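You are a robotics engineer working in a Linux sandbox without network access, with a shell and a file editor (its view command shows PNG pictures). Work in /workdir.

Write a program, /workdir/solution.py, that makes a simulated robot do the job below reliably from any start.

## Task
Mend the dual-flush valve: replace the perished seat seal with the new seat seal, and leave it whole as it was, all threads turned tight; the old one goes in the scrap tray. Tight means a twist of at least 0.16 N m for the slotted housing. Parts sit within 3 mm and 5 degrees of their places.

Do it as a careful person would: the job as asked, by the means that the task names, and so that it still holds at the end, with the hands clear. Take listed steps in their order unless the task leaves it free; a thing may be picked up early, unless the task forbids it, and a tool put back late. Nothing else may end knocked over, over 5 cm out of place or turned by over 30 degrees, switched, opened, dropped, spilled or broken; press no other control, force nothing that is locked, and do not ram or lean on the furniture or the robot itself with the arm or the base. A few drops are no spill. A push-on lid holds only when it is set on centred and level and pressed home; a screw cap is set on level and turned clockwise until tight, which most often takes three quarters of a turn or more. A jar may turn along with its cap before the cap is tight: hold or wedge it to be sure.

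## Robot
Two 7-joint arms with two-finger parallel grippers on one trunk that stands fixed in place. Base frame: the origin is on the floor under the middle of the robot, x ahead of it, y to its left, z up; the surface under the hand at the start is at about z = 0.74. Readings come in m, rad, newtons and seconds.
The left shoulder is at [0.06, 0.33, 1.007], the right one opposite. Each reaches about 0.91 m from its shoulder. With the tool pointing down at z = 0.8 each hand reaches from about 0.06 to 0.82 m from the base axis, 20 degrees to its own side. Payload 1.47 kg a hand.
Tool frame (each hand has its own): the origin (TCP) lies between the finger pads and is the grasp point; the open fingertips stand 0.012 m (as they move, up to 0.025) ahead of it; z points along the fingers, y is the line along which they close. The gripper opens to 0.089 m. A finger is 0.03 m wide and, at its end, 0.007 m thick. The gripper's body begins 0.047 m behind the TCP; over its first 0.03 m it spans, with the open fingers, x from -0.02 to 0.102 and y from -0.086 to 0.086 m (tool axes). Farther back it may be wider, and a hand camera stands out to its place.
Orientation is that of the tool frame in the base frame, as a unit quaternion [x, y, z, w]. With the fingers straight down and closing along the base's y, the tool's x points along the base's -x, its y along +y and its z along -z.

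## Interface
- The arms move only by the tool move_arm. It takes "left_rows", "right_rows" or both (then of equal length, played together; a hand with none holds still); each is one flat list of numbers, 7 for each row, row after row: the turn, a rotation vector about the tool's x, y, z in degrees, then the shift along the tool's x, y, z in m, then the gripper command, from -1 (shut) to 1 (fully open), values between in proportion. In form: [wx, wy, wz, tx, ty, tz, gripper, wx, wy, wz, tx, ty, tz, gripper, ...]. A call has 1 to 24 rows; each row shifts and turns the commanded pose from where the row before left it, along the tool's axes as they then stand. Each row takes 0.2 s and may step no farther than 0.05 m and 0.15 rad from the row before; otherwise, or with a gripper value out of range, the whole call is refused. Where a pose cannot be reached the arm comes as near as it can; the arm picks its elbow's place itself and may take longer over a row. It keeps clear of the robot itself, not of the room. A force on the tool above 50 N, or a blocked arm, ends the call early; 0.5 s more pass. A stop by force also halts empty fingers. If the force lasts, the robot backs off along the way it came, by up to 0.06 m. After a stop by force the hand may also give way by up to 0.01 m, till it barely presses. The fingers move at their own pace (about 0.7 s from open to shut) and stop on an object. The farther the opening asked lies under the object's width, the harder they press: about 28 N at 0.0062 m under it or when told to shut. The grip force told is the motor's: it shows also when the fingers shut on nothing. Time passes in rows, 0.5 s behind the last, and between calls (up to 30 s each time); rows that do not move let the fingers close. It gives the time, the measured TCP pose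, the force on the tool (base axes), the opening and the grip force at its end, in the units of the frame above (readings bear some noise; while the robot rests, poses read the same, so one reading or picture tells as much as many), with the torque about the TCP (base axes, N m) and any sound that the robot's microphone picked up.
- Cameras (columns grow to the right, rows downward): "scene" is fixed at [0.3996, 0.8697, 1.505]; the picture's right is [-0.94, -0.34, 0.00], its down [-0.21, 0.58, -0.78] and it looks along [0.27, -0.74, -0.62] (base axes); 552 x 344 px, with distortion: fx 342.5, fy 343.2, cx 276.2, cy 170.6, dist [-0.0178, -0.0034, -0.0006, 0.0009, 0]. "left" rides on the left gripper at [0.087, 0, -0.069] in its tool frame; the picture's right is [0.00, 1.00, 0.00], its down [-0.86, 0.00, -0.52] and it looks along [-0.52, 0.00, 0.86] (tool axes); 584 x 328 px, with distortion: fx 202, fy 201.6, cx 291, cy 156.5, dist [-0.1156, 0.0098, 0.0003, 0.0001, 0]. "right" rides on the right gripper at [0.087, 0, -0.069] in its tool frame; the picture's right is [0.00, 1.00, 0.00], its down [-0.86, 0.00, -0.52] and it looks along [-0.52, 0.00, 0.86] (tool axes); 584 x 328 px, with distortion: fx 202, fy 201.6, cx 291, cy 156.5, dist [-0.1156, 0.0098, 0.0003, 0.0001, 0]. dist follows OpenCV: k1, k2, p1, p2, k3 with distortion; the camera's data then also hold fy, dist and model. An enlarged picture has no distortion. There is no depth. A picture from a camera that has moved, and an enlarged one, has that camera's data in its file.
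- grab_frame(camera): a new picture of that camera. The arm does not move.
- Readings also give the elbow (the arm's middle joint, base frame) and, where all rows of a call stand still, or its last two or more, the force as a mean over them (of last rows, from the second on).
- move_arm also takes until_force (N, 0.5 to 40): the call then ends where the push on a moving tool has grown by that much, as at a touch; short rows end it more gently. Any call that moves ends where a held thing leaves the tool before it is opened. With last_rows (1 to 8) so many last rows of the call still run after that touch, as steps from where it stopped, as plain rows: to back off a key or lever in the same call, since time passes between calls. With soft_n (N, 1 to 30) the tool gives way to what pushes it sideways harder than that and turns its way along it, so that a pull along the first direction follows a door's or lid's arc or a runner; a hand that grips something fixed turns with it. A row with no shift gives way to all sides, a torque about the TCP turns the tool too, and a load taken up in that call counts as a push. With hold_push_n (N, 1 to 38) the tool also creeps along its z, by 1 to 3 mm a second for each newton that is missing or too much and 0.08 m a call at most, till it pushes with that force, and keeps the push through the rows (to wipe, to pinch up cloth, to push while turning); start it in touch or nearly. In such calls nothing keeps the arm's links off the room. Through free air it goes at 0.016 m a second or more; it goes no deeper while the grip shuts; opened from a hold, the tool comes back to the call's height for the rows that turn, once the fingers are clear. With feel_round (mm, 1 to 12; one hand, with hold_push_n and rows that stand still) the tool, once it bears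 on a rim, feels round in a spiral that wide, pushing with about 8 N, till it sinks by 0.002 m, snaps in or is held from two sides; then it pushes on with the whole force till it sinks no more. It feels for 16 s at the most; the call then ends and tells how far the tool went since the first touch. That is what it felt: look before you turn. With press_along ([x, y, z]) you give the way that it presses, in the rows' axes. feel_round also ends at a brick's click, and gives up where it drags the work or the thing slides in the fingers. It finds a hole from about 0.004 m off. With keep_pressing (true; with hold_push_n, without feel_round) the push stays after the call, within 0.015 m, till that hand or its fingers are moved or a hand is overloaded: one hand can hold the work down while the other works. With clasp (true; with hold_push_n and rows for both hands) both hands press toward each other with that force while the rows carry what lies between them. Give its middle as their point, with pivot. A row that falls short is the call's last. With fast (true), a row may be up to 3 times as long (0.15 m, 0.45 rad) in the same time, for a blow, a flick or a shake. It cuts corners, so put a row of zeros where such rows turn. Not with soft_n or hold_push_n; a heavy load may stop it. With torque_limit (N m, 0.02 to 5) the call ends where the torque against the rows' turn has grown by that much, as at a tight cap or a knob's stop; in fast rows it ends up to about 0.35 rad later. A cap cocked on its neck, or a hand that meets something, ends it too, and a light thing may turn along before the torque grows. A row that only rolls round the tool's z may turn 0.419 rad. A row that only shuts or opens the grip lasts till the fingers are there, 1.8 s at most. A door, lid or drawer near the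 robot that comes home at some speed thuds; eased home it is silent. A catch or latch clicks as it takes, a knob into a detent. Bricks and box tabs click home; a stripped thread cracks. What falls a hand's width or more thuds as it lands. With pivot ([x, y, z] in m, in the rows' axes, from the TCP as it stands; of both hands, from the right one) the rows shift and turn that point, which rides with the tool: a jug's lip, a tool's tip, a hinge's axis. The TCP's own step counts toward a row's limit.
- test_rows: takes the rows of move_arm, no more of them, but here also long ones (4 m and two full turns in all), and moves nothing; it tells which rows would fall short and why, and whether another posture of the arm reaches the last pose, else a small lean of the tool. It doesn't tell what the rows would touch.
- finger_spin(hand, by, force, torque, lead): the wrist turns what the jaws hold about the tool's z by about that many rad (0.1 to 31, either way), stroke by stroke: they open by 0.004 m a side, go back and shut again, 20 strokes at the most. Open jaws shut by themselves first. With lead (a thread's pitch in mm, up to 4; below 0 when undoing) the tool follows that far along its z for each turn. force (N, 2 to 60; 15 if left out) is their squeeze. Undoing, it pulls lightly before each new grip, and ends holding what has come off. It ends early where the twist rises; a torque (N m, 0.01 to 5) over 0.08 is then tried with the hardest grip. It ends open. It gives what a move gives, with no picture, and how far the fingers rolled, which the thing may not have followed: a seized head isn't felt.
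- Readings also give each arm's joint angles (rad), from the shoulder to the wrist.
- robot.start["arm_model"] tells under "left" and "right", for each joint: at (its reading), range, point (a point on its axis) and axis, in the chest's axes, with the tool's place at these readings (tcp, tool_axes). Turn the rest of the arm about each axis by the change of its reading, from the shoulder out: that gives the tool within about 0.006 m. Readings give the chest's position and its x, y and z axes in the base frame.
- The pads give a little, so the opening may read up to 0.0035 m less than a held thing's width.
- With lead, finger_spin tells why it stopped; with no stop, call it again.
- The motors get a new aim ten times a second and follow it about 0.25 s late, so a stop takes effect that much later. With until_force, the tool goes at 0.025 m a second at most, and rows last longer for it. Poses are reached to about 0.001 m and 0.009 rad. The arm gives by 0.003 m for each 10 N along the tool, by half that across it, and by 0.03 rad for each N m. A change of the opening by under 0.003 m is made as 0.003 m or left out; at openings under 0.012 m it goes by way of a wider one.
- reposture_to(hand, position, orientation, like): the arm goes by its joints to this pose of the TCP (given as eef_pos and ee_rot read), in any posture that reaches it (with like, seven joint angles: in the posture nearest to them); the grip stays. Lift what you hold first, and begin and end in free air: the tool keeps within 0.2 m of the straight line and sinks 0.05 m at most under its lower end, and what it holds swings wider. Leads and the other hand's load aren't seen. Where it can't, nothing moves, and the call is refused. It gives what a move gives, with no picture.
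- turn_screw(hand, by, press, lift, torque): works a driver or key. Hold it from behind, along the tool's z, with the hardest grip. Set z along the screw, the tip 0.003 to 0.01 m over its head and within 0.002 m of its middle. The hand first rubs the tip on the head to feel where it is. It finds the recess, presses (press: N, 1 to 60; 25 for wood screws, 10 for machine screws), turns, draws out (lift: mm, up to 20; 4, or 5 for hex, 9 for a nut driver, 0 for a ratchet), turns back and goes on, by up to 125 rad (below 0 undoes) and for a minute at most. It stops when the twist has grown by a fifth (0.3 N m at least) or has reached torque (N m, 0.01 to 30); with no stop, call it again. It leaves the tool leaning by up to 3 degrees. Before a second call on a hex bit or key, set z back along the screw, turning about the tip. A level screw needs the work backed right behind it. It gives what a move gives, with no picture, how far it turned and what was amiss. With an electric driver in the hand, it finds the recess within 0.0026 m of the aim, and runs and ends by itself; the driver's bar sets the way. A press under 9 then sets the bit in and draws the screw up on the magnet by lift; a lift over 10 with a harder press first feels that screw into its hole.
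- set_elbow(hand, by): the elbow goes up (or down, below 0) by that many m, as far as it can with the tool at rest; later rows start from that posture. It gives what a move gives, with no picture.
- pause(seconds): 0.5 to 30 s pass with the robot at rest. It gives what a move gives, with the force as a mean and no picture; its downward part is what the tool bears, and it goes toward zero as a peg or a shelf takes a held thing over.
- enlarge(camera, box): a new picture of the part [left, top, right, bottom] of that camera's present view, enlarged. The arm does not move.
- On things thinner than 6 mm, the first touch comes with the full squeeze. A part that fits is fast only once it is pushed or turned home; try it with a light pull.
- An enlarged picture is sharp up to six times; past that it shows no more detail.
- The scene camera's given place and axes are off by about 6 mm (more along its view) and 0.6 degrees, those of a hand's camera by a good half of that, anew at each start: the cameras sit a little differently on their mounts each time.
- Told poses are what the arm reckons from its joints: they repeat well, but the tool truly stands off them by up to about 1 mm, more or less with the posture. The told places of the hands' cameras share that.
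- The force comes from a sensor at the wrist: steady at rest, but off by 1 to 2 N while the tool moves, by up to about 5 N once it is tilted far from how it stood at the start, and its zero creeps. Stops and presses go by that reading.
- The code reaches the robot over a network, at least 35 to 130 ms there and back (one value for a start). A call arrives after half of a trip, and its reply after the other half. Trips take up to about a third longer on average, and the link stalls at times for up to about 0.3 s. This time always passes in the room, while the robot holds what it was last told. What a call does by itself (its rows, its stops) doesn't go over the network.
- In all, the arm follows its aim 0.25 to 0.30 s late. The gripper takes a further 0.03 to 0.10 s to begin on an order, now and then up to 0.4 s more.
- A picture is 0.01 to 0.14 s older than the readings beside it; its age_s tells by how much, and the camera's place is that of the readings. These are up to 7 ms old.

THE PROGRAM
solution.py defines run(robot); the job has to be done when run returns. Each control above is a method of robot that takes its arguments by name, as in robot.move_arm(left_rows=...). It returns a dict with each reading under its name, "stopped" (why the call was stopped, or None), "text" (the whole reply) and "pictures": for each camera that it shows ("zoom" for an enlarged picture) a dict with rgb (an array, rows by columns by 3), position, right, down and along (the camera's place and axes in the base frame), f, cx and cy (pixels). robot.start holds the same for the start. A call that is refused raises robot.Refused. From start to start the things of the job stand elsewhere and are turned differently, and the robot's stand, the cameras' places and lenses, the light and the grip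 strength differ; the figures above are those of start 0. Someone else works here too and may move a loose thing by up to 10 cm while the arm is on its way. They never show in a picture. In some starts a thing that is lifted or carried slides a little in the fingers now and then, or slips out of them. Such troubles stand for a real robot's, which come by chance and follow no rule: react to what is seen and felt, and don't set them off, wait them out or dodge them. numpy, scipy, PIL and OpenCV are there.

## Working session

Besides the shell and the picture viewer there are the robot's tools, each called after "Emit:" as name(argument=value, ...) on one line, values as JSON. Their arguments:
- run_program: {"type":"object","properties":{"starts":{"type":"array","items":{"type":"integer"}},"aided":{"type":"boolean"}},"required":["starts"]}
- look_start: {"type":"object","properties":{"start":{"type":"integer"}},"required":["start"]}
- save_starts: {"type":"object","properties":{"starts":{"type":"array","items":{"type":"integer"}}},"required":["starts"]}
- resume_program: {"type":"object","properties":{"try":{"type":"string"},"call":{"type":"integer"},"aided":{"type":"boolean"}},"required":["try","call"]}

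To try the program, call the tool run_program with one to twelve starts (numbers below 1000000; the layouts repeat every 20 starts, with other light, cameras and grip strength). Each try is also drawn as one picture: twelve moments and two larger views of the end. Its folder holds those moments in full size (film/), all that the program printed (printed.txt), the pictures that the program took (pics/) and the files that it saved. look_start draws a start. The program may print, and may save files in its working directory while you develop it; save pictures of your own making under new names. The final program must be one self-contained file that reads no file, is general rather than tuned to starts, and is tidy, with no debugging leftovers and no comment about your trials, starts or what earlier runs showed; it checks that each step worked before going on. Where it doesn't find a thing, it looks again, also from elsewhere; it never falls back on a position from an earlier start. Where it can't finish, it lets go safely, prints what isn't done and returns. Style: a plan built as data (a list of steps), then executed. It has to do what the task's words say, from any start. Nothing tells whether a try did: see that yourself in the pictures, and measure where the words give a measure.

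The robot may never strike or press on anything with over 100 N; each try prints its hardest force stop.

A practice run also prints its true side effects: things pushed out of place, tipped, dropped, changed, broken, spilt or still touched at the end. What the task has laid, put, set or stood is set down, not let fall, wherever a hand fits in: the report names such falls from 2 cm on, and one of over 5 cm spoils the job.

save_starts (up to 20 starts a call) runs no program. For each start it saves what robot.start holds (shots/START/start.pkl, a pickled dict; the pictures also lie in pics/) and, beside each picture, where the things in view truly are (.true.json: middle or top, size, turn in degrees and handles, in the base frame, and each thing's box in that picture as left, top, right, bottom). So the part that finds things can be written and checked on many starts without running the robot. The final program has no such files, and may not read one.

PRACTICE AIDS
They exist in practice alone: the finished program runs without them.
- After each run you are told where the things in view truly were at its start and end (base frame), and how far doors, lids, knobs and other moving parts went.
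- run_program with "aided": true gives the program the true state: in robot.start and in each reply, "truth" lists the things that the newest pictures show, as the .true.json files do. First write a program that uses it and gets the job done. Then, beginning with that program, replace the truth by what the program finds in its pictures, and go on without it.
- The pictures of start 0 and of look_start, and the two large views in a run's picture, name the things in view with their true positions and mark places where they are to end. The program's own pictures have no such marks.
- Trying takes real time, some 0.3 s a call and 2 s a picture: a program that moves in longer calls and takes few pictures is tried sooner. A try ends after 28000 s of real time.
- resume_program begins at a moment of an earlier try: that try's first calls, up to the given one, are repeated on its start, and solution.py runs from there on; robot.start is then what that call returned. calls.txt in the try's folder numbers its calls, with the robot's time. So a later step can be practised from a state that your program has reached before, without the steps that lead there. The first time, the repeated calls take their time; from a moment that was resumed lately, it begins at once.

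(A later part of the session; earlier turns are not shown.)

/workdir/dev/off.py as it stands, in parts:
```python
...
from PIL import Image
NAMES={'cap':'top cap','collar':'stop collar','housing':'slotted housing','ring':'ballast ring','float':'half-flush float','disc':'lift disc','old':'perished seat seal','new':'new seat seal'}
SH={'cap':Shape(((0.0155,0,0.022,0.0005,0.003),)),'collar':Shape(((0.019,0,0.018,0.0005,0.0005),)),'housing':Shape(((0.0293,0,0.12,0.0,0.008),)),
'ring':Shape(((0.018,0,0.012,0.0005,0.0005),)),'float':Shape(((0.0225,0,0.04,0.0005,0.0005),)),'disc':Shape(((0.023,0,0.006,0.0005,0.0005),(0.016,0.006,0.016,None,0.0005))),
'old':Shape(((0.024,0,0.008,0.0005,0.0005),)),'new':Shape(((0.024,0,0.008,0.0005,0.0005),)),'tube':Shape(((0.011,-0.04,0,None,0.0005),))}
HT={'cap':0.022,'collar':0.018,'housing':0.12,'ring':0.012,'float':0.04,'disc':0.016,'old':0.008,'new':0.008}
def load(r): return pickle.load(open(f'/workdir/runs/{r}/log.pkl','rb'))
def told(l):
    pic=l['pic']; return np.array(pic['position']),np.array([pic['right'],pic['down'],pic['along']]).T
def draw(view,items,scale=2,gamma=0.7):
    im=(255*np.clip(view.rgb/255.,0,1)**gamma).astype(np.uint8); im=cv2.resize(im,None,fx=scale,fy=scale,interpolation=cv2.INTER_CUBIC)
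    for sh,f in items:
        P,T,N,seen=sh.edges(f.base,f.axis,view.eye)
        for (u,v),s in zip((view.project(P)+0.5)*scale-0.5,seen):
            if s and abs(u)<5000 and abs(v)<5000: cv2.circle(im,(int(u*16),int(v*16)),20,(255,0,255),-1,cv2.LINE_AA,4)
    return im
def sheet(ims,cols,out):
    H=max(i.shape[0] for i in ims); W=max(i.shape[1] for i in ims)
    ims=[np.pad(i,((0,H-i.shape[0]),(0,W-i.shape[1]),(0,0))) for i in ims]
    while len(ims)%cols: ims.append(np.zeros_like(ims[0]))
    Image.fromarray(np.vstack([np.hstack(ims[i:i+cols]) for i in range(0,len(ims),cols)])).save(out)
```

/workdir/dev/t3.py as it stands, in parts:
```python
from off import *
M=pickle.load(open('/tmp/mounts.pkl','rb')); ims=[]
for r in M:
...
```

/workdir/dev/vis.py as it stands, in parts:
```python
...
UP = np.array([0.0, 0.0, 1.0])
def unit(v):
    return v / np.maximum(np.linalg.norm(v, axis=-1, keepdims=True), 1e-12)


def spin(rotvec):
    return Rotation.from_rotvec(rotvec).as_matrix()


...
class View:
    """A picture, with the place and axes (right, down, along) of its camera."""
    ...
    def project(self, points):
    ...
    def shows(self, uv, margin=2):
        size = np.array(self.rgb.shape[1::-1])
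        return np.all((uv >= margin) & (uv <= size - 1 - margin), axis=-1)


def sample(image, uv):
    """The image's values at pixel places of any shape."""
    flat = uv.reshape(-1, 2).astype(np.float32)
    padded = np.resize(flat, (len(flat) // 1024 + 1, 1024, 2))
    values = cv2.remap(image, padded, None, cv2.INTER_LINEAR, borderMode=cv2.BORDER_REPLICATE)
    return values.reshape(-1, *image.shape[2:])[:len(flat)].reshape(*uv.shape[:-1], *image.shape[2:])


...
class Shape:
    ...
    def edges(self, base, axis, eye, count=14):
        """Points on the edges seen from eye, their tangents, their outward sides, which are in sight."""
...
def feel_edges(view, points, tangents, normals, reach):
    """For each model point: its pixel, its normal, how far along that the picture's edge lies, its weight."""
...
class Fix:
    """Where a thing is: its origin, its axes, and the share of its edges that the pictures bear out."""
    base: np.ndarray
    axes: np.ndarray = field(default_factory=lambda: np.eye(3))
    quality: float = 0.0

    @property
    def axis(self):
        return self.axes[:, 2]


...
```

View /tmp/a.png

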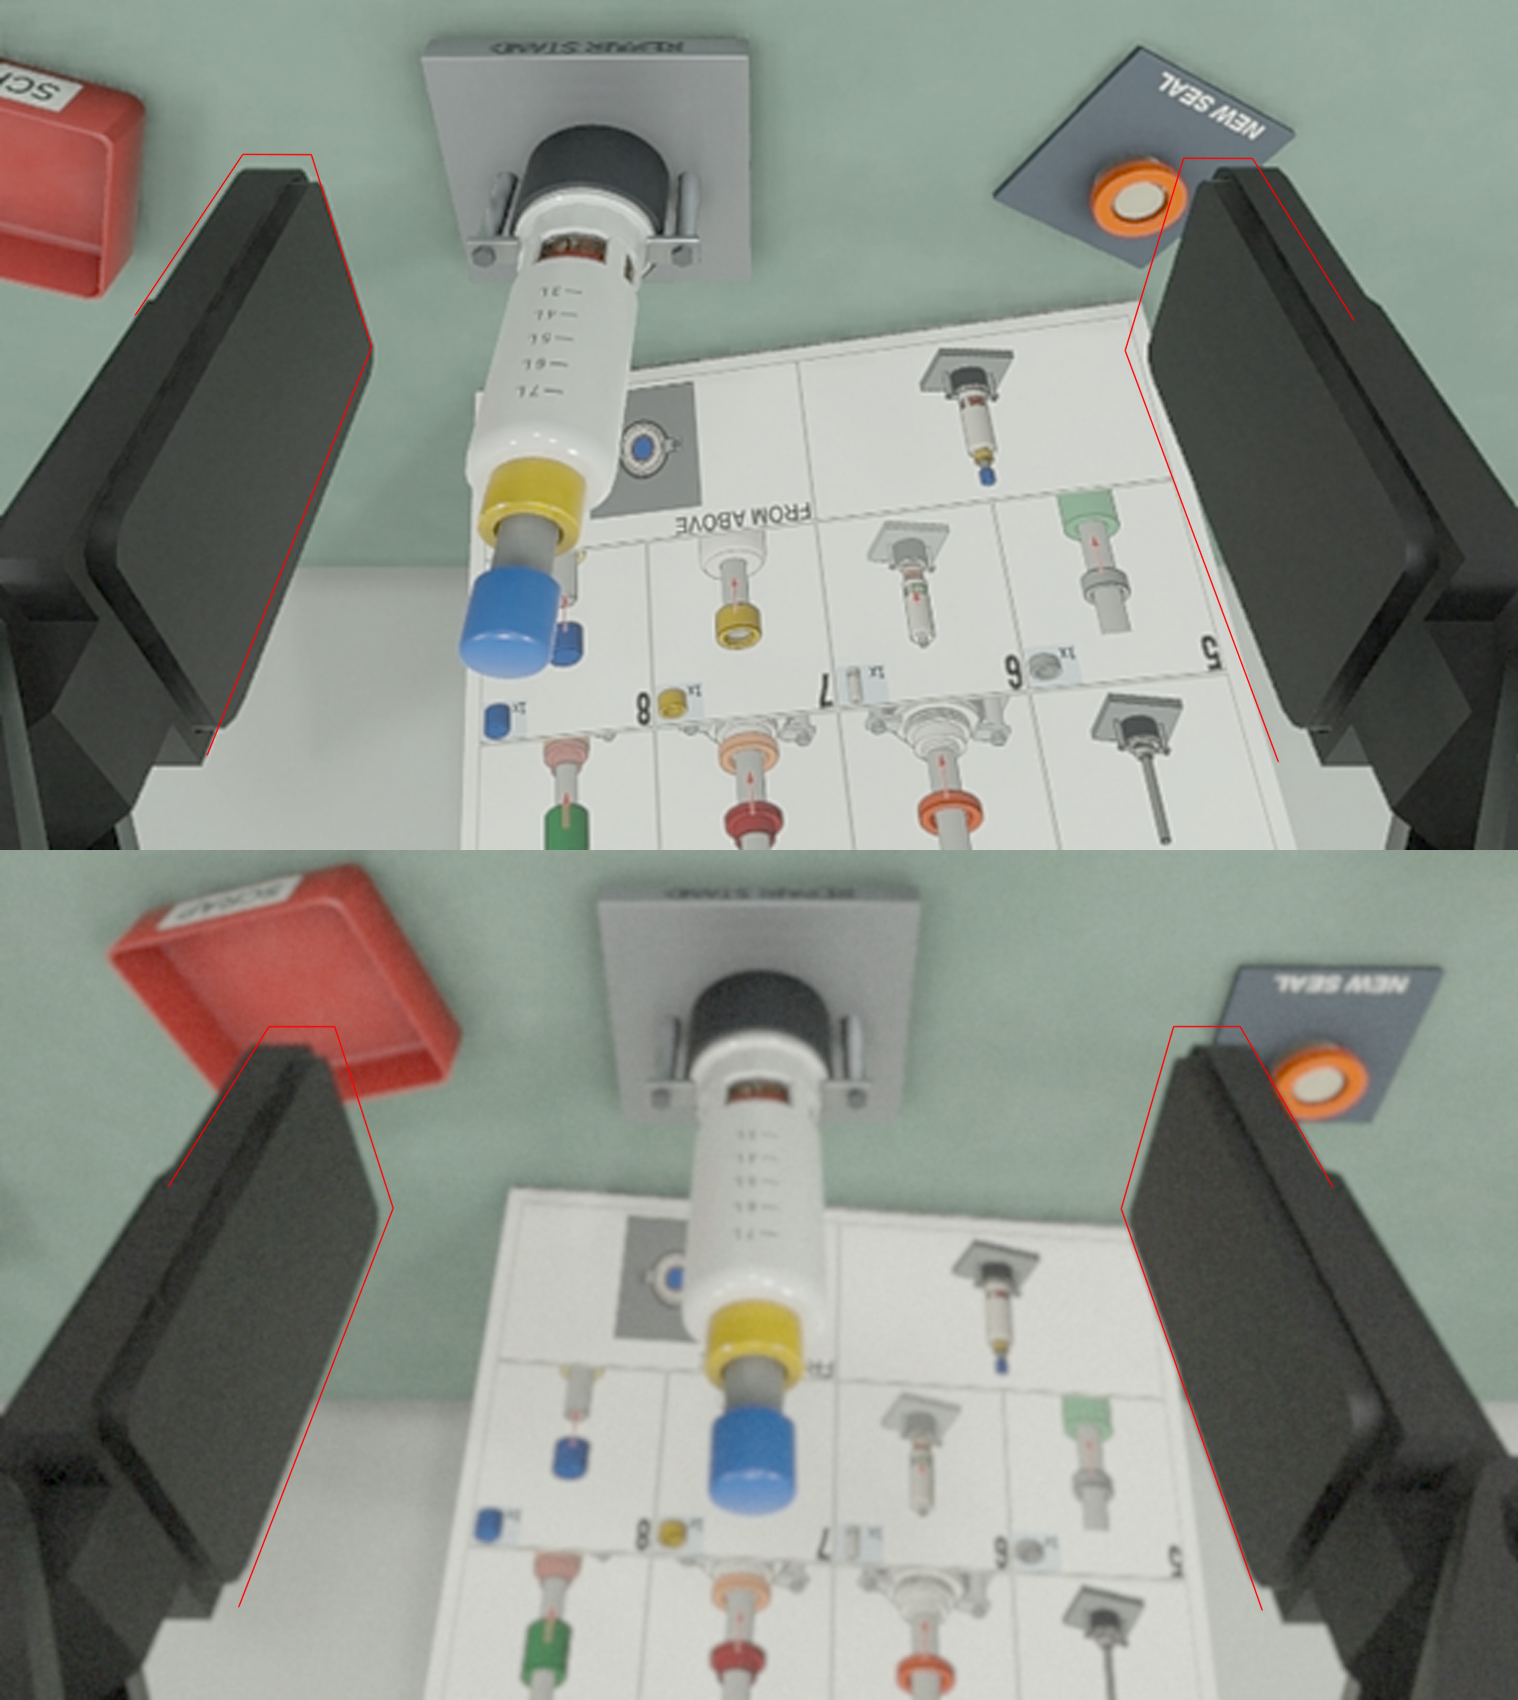

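```bash
cd /workdir; cat > dev/t4.py <<'E'
from off import *
from scipy.optimize import least_squares
M=pickle.load(open('/tmp/mounts.pkl','rb')); V=[]
for r in M:
    l=[l for l in load(r) if l['tag']=='fingers'][0]; eye,A=told(l); x=M[r]; p,R=l['pose']
    eye=eye+A@x[:3]*1e-3; A=A@spin(np.radians(x[3:6]))
    V.append(View(l['pic'],R.T@(eye-p),R.T@A))
def segs(x):
    return np.array([[[14.5,52+x[0],9],[14.5,52+x[1],-3.5]],[[14.5,47.2,10.8+x[2]],[14.5,50.7,10.8+x[2]]],[[10,45.2+x[3],10.8],[-10,45.2+x[4],10.8]],[[-14.5,45.2+x[5],6],[-14.5,45.2+x[6],-22]],[[14.5,52.6+x[7],-7],[14.5,52.6+x[8],-16]]])*1e-3
def pts(x,dy):
    S=segs(x); S=np.concatenate([S,S*[1,-1,1]]); t=np.linspace(0,1,10)[:,None]
    P=(S[:,None,0]*(1-t)+S[:,None,1]*t).reshape(-1,3)+[0,dy*1e-3,0]; T=np.repeat(unit(S[:,1]-S[:,0]),10,0)
    return P,T
x=np.zeros(11); x[9]=1.2; x[10]=-0.3
for reach in (5,4,3,2,1.5):
    O=[]
    for i,v in enumerate(V):
        P,T=pts(x,x[9+i]); uv,out,miss,w=feel_edges(v,P,T,T,reach); O.append((uv+miss[:,None]*out,out,w))
    def res(x): return np.concatenate([np.sum((o[0]-v.project(pts(x,x[9+i])[0]))*o[1],-1)*o[2] for i,(v,o) in enumerate(zip(V,O))])
    s=least_squares(res,x,loss='cauchy',f_scale=1.0); x=s.x
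print(x.round(2)); print((segs(x)*1e3).round(2).tolist()); print(res(x).reshape(2,10,10).mean(-1).round(2),res(x).reshape(2,10,10).std(-1).round(2))
ims=[]
for i,v in enumerate(V):
    im=draw(v,[],2,0.55)
    for u in (v.project(pts(x,x[9+i])[0])+0.5)*2-0.5: cv2.circle(im,(int(u[0]*16),int(u[1]*16)),20,(255,0,255),-1,cv2.LINE_AA,4)
    ims.append(im)
sheet(ims,1,'/tmp/a.png')
E
python3 dev/t4.py
```

```text
[ 0.6   0.57 -0.13 -0.43 -0.49 -0.82 -0.84  0.78  0.82  1.56 -0.27]
[[[14.5, 52.6, 9.0], [14.5, 52.57, -3.5]], [[14.5, 47.2, 10.67], [14.5, 50.7, 10.67]], [[10.0, 44.77, 10.8], [-10.0, 44.71, 10.8]], [[-14.5, 44.38, 6.0], [-14.5, 44.36, -22.0]], [[14.5, 53.38, -7.0], [14.5, 53.42, -16.0]]]
[[ 0.3   2.57 -1.38  0.14  0.17 -0.4  -0.53 -0.24 -0.18  0.43]
 [-1.   -0.67 -0.06 -0.57  0.65  0.22  0.33 -0.2   0.01  0.3 ]] [[0.12 0.13 0.71 0.64 0.06 0.05 0.05 0.03 0.08 0.02]
 [0.46 0.13 0.05 0.5  0.06 0.14 0.03 0.1  0.06 0.08]]
```

View /tmp/a.png

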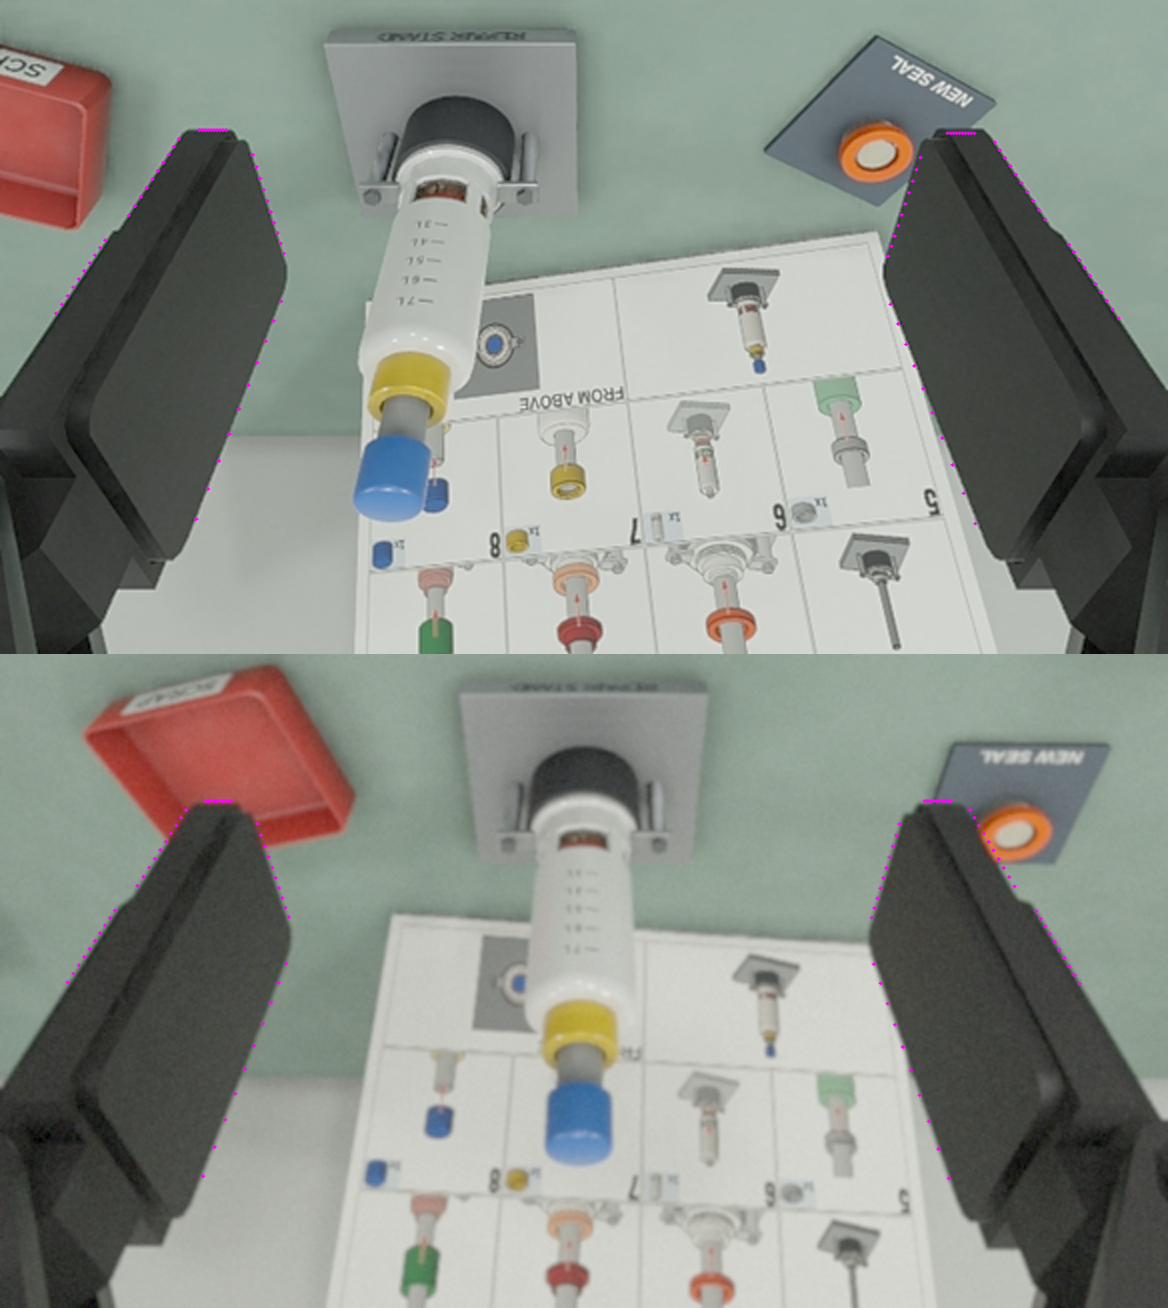

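```bash
cd /workdir; cat > dev/t5.py <<'E'
from off import *
import json,collections
M=pickle.load(open('/tmp/mounts.pkl','rb')); S=collections.defaultdict(list)
def add(key,v,P):
    uv=v.project(P); ok=v.shows(uv)
    if ok.sum()<5: return
    c=sample(cv2.GaussianBlur(v.rgb,(0,0),0.8),uv[ok]); hsv=cv2.cvtColor(c[None]/255,cv2.COLOR_RGB2HSV)[0]; hsv[:,0]=(hsv[:,0]+60)%360-60
    lg=np.log(c+3); S[key].append(np.c_[hsv,lg[:,1]-(lg[:,0]+lg[:,2])/2])
for r in M:
    for l in load(r):
        if '_' not in l['tag']: continue
        k,n=l['tag'].split('_')
        if n not in NAMES or NAMES[n] not in l['truth'] or (n=='old' and k in('off','put')): continue
        eye,A=told(l); x=M[r]; v=View(l['pic'],eye+A@x[:3]*1e-3,A@spin(np.radians(x[3:6])))
        B=np.array(l['truth'][NAMES[n]]['centre'])-[0,0,HT[n]/2]
        P,T,N,seen=SH[n].edges(B,UP,v.eye); add((n,{'on':'hand','off':'hand','put':'hand','over':'hand','before':'valve','fitted':'valve'}.get(k,'table')),v,(P-0.002*N)[seen])
        if k in('parked','hover','near') and n not in('old','new'): add(('table',''),v,(P+0.006*N)[seen])
for s in range(20):
    d=pickle.load(open(f'/workdir/shots/{s}/start.pkl','rb'))
    for c in('left','right'):
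        pic=d['pictures'][c]; v=View(pic,pic['position'],np.array([pic['right'],pic['down'],pic['along']]).T)
        for t in json.load(open(f'/workdir/shots/{s}/pics/000_{c}.true.json'))['things']:
            if t['name']=='scrap': add(('tray',''),v,np.array(t['top'])+np.random.randn(20,3)*[0.015,0.015,0])
            if t['name']=='new seat seal': a=np.arange(12)/2; add(('new','start'),v,np.array(t['centre'])+0.018*np.c_[np.cos(a),np.sin(a),0*a+0.2])
        add(('table','start'),v,np.array([0.42,0,0.74])+np.random.randn(50,3)*[0.02,0.15,0])
for k in sorted(S):
    a=np.concatenate(S[k]); print(k,len(a),*[np.percentile(a[:,i],[5,25,50,75,95]).round(2 if i else 0).tolist() for i in range(4)])
E
python3 dev/t5.py; grep -h "STOP" runs/*/printed.txt | cut -c1-50 | sort | uniq -c | sort -rn | head -3; grep -h -o "the commanded pose now.*" runs/*/printed.txt | sort | uniq | tail -3
```

```text
('cap', 'hand') 264 [212.0, 217.0, 218.0, 220.0, 224.0] [0.51, 0.68, 0.79, 0.94, 0.97] [0.05, 0.12, 0.2, 0.29, 0.37] [-0.08, -0.02, 0.05, 0.13, 0.25]
('cap', 'table') 88 [212.0, 213.0, 214.0, 215.0, 216.0] [0.61, 0.64, 0.69, 0.77, 0.83] [0.27, 0.32, 0.42, 0.59, 0.62] [0.04, 0.06, 0.09, 0.12, 0.17]
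('cap', 'valve') 88 [216.0, 217.0, 217.0, 217.0, 219.0] [0.54, 0.61, 0.67, 0.74, 0.79] [0.36, 0.39, 0.43, 0.47, 0.5] [-0.03, -0.01, 0.01, 0.06, 0.11]
('collar', 'hand') 240 [44.0, 46.0, 47.0, 49.0, 67.0] [0.44, 0.73, 0.82, 0.94, 0.99] [0.07, 0.21, 0.29, 0.38, 0.5] [0.25, 0.45, 0.58, 0.83, 1.12]
('collar', 'table') 80 [48.0, 49.0, 50.0, 50.0, 52.0] [0.6, 0.69, 0.74, 0.76, 0.78] [0.26, 0.32, 0.5, 0.68, 0.76] [0.35, 0.44, 0.49, 0.55, 0.57]
('collar', 'valve') 80 [45.0, 47.0, 47.0, 48.0, 49.0] [0.52, 0.66, 0.78, 0.86, 0.92] [0.47, 0.53, 0.58, 0.61, 0.65] [0.23, 0.38, 0.55, 0.74, 0.95]
('disc', 'hand') 336 [3.0, 5.0, 7.0, 11.0, 35.0] [0.13, 0.46, 0.68, 0.8, 0.94] [0.14, 0.23, 0.33, 0.4, 0.49] [-0.78, -0.48, -0.32, -0.17, 0.01]
('disc', 'table') 200 [4.0, 5.0, 6.0, 7.0, 8.0] [0.56, 0.63, 0.71, 0.75, 0.84] [0.27, 0.4, 0.5, 0.58, 0.61] [-0.52, -0.45, -0.4, -0.32, -0.25]
('disc', 'valve') 144 [4.0, 5.0, 7.0, 9.0, 21.0] [0.21, 0.46, 0.64, 0.79, 0.87] [0.29, 0.36, 0.4, 0.48, 0.62] [-0.62, -0.46, -0.3, -0.19, -0.03]
('float', 'hand') 360 [120.0, 127.0, 130.0, 133.0, 135.0] [0.38, 0.55, 0.7, 0.85, 0.91] [0.02, 0.05, 0.17, 0.27, 0.35] [0.4, 0.58, 0.77, 0.98, 1.32]
('float', 'table') 224 [126.0, 132.0, 133.0, 134.0, 136.0] [0.44, 0.5, 0.56, 0.59, 0.72] [0.2, 0.25, 0.32, 0.45, 0.54] [0.46, 0.57, 0.65, 0.71, 0.93]
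('float', 'valve') 168 [121.0, 127.0, 130.0, 132.0, 135.0] [0.32, 0.41, 0.47, 0.66, 0.8] [0.24, 0.3, 0.33, 0.37, 0.41] [0.37, 0.46, 0.56, 0.85, 1.16]
('housing', 'hand') 660 [65.0, 80.0, 90.0, 102.0, 121.0] [0.06, 0.07, 0.08, 0.1, 0.14] [0.14, 0.28, 0.46, 0.52, 0.61] [0.04, 0.05, 0.06, 0.08, 0.11]
('housing', 'table') 144 [80.0, 101.0, 107.0, 122.0, 127.0] [0.04, 0.07, 0.09, 0.1, 0.1] [0.45, 0.48, 0.52, 0.62, 0.78] [0.03, 0.06, 0.08, 0.09, 0.09]
('housing', 'valve') 220 [67.0, 77.0, 86.0, 99.0, 112.0] [0.05, 0.06, 0.07, 0.08, 0.09] [0.42, 0.51, 0.56, 0.63, 0.67] [0.03, 0.04, 0.05, 0.05, 0.07]
('new', 'hand') 34 [12.0, 13.0, 14.0, 15.0, 17.0] [0.3, 0.66, 0.83, 0.91, 0.97] [0.27, 0.36, 0.44, 0.47, 0.51] [-0.22, -0.18, -0.12, -0.04, 0.17]
('new', 'start') 480 [9.0, 14.0, 15.0, 17.0, 23.0] [0.32, 0.52, 0.64, 0.7, 0.77] [0.36, 0.54, 0.62, 0.69, 0.79] [-0.2, -0.16, -0.12, -0.09, -0.02]
('new', 'table') 136 [13.0, 14.0, 15.0, 17.0, 18.0] [0.67, 0.77, 0.86, 0.96, 0.99] [0.32, 0.45, 0.58, 0.66, 0.76] [-0.16, -0.1, -0.04, 0.11, 0.33]
('new', 'valve') 34 [13.0, 14.0, 15.0, 16.0, 16.0] [0.41, 0.74, 0.82, 0.95, 0.97] [0.3, 0.45, 0.51, 0.55, 0.73] [-0.16, -0.14, -0.12, 0.08, 0.22]
('old', 'hand') 68 [27.0, 29.0, 36.0, 47.0, 67.0] [0.15, 0.32, 0.4, 0.52, 0.59] [0.05, 0.09, 0.13, 0.16, 0.25] [0.01, 0.04, 0.07, 0.09, 0.12]
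('old', 'table') 68 [10.0, 18.0, 21.0, 27.0, 40.0] [0.29, 0.4, 0.51, 0.58, 0.64] [0.09, 0.16, 0.28, 0.33, 0.44] [-0.23, -0.08, -0.04, 0.01, 0.06]
('old', 'valve') 68 [27.0, 28.0, 32.0, 45.0, 72.0] [0.15, 0.32, 0.37, 0.48, 0.55] [0.1, 0.16, 0.23, 0.28, 0.36] [0.01, 0.03, 0.05, 0.08, 0.11]
('ring', 'hand') 228 [51.0, 72.0, 99.0, 121.0, 141.0] [0.08, 0.09, 0.12, 0.17, 0.21] [0.08, 0.21, 0.28, 0.32, 0.41] [0.04, 0.06, 0.08, 0.16, 0.19]
('ring', 'table') 304 [75.0, 98.0, 115.0, 131.0, 136.0] [0.05, 0.08, 0.1, 0.22, 0.24] [0.22, 0.25, 0.39, 0.48, 0.51] [0.04, 0.06, 0.08, 0.21, 0.23]
('ring', 'valve') 76 [60.0, 79.0, 93.0, 105.0, 122.0] [0.05, 0.08, 0.09, 0.11, 0.13] [0.29, 0.33, 0.38, 0.4, 0.51] [0.04, 0.05, 0.06, 0.08, 0.11]
('table', '') 1024 [120.0, 129.0, 131.0, 136.0, 141.0] [0.16, 0.18, 0.19, 0.2, 0.22] [0.3, 0.35, 0.4, 0.45, 0.49] [0.15, 0.17, 0.18, 0.19, 0.2]
('table', 'start') 2000 [108.0, 127.0, 136.0, 148.0, 173.0] [0.13, 0.15, 0.17, 0.19, 0.23] [0.35, 0.43, 0.48, 0.53, 0.58] [0.12, 0.14, 0.15, 0.16, 0.18]
('tray', '') 800 [0.0, 3.0, 3.0, 4.0, 5.0] [0.7, 0.73, 0.75, 0.77, 0.81] [0.44, 0.52, 0.56, 0.61, 0.7] [-0.61, -0.55, -0.53, -0.51, -0.48]
     20 STOP stopped in row 5 (left hand): the force on th
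     10 STOP stopped in row 6 (left hand): the force on th
      8 STOP stopped in row 7 (left hand): the force on th
the commanded pose now l
the commanded pose now li
the commanded pose now lies on the row's line, as far along as the tool got
```

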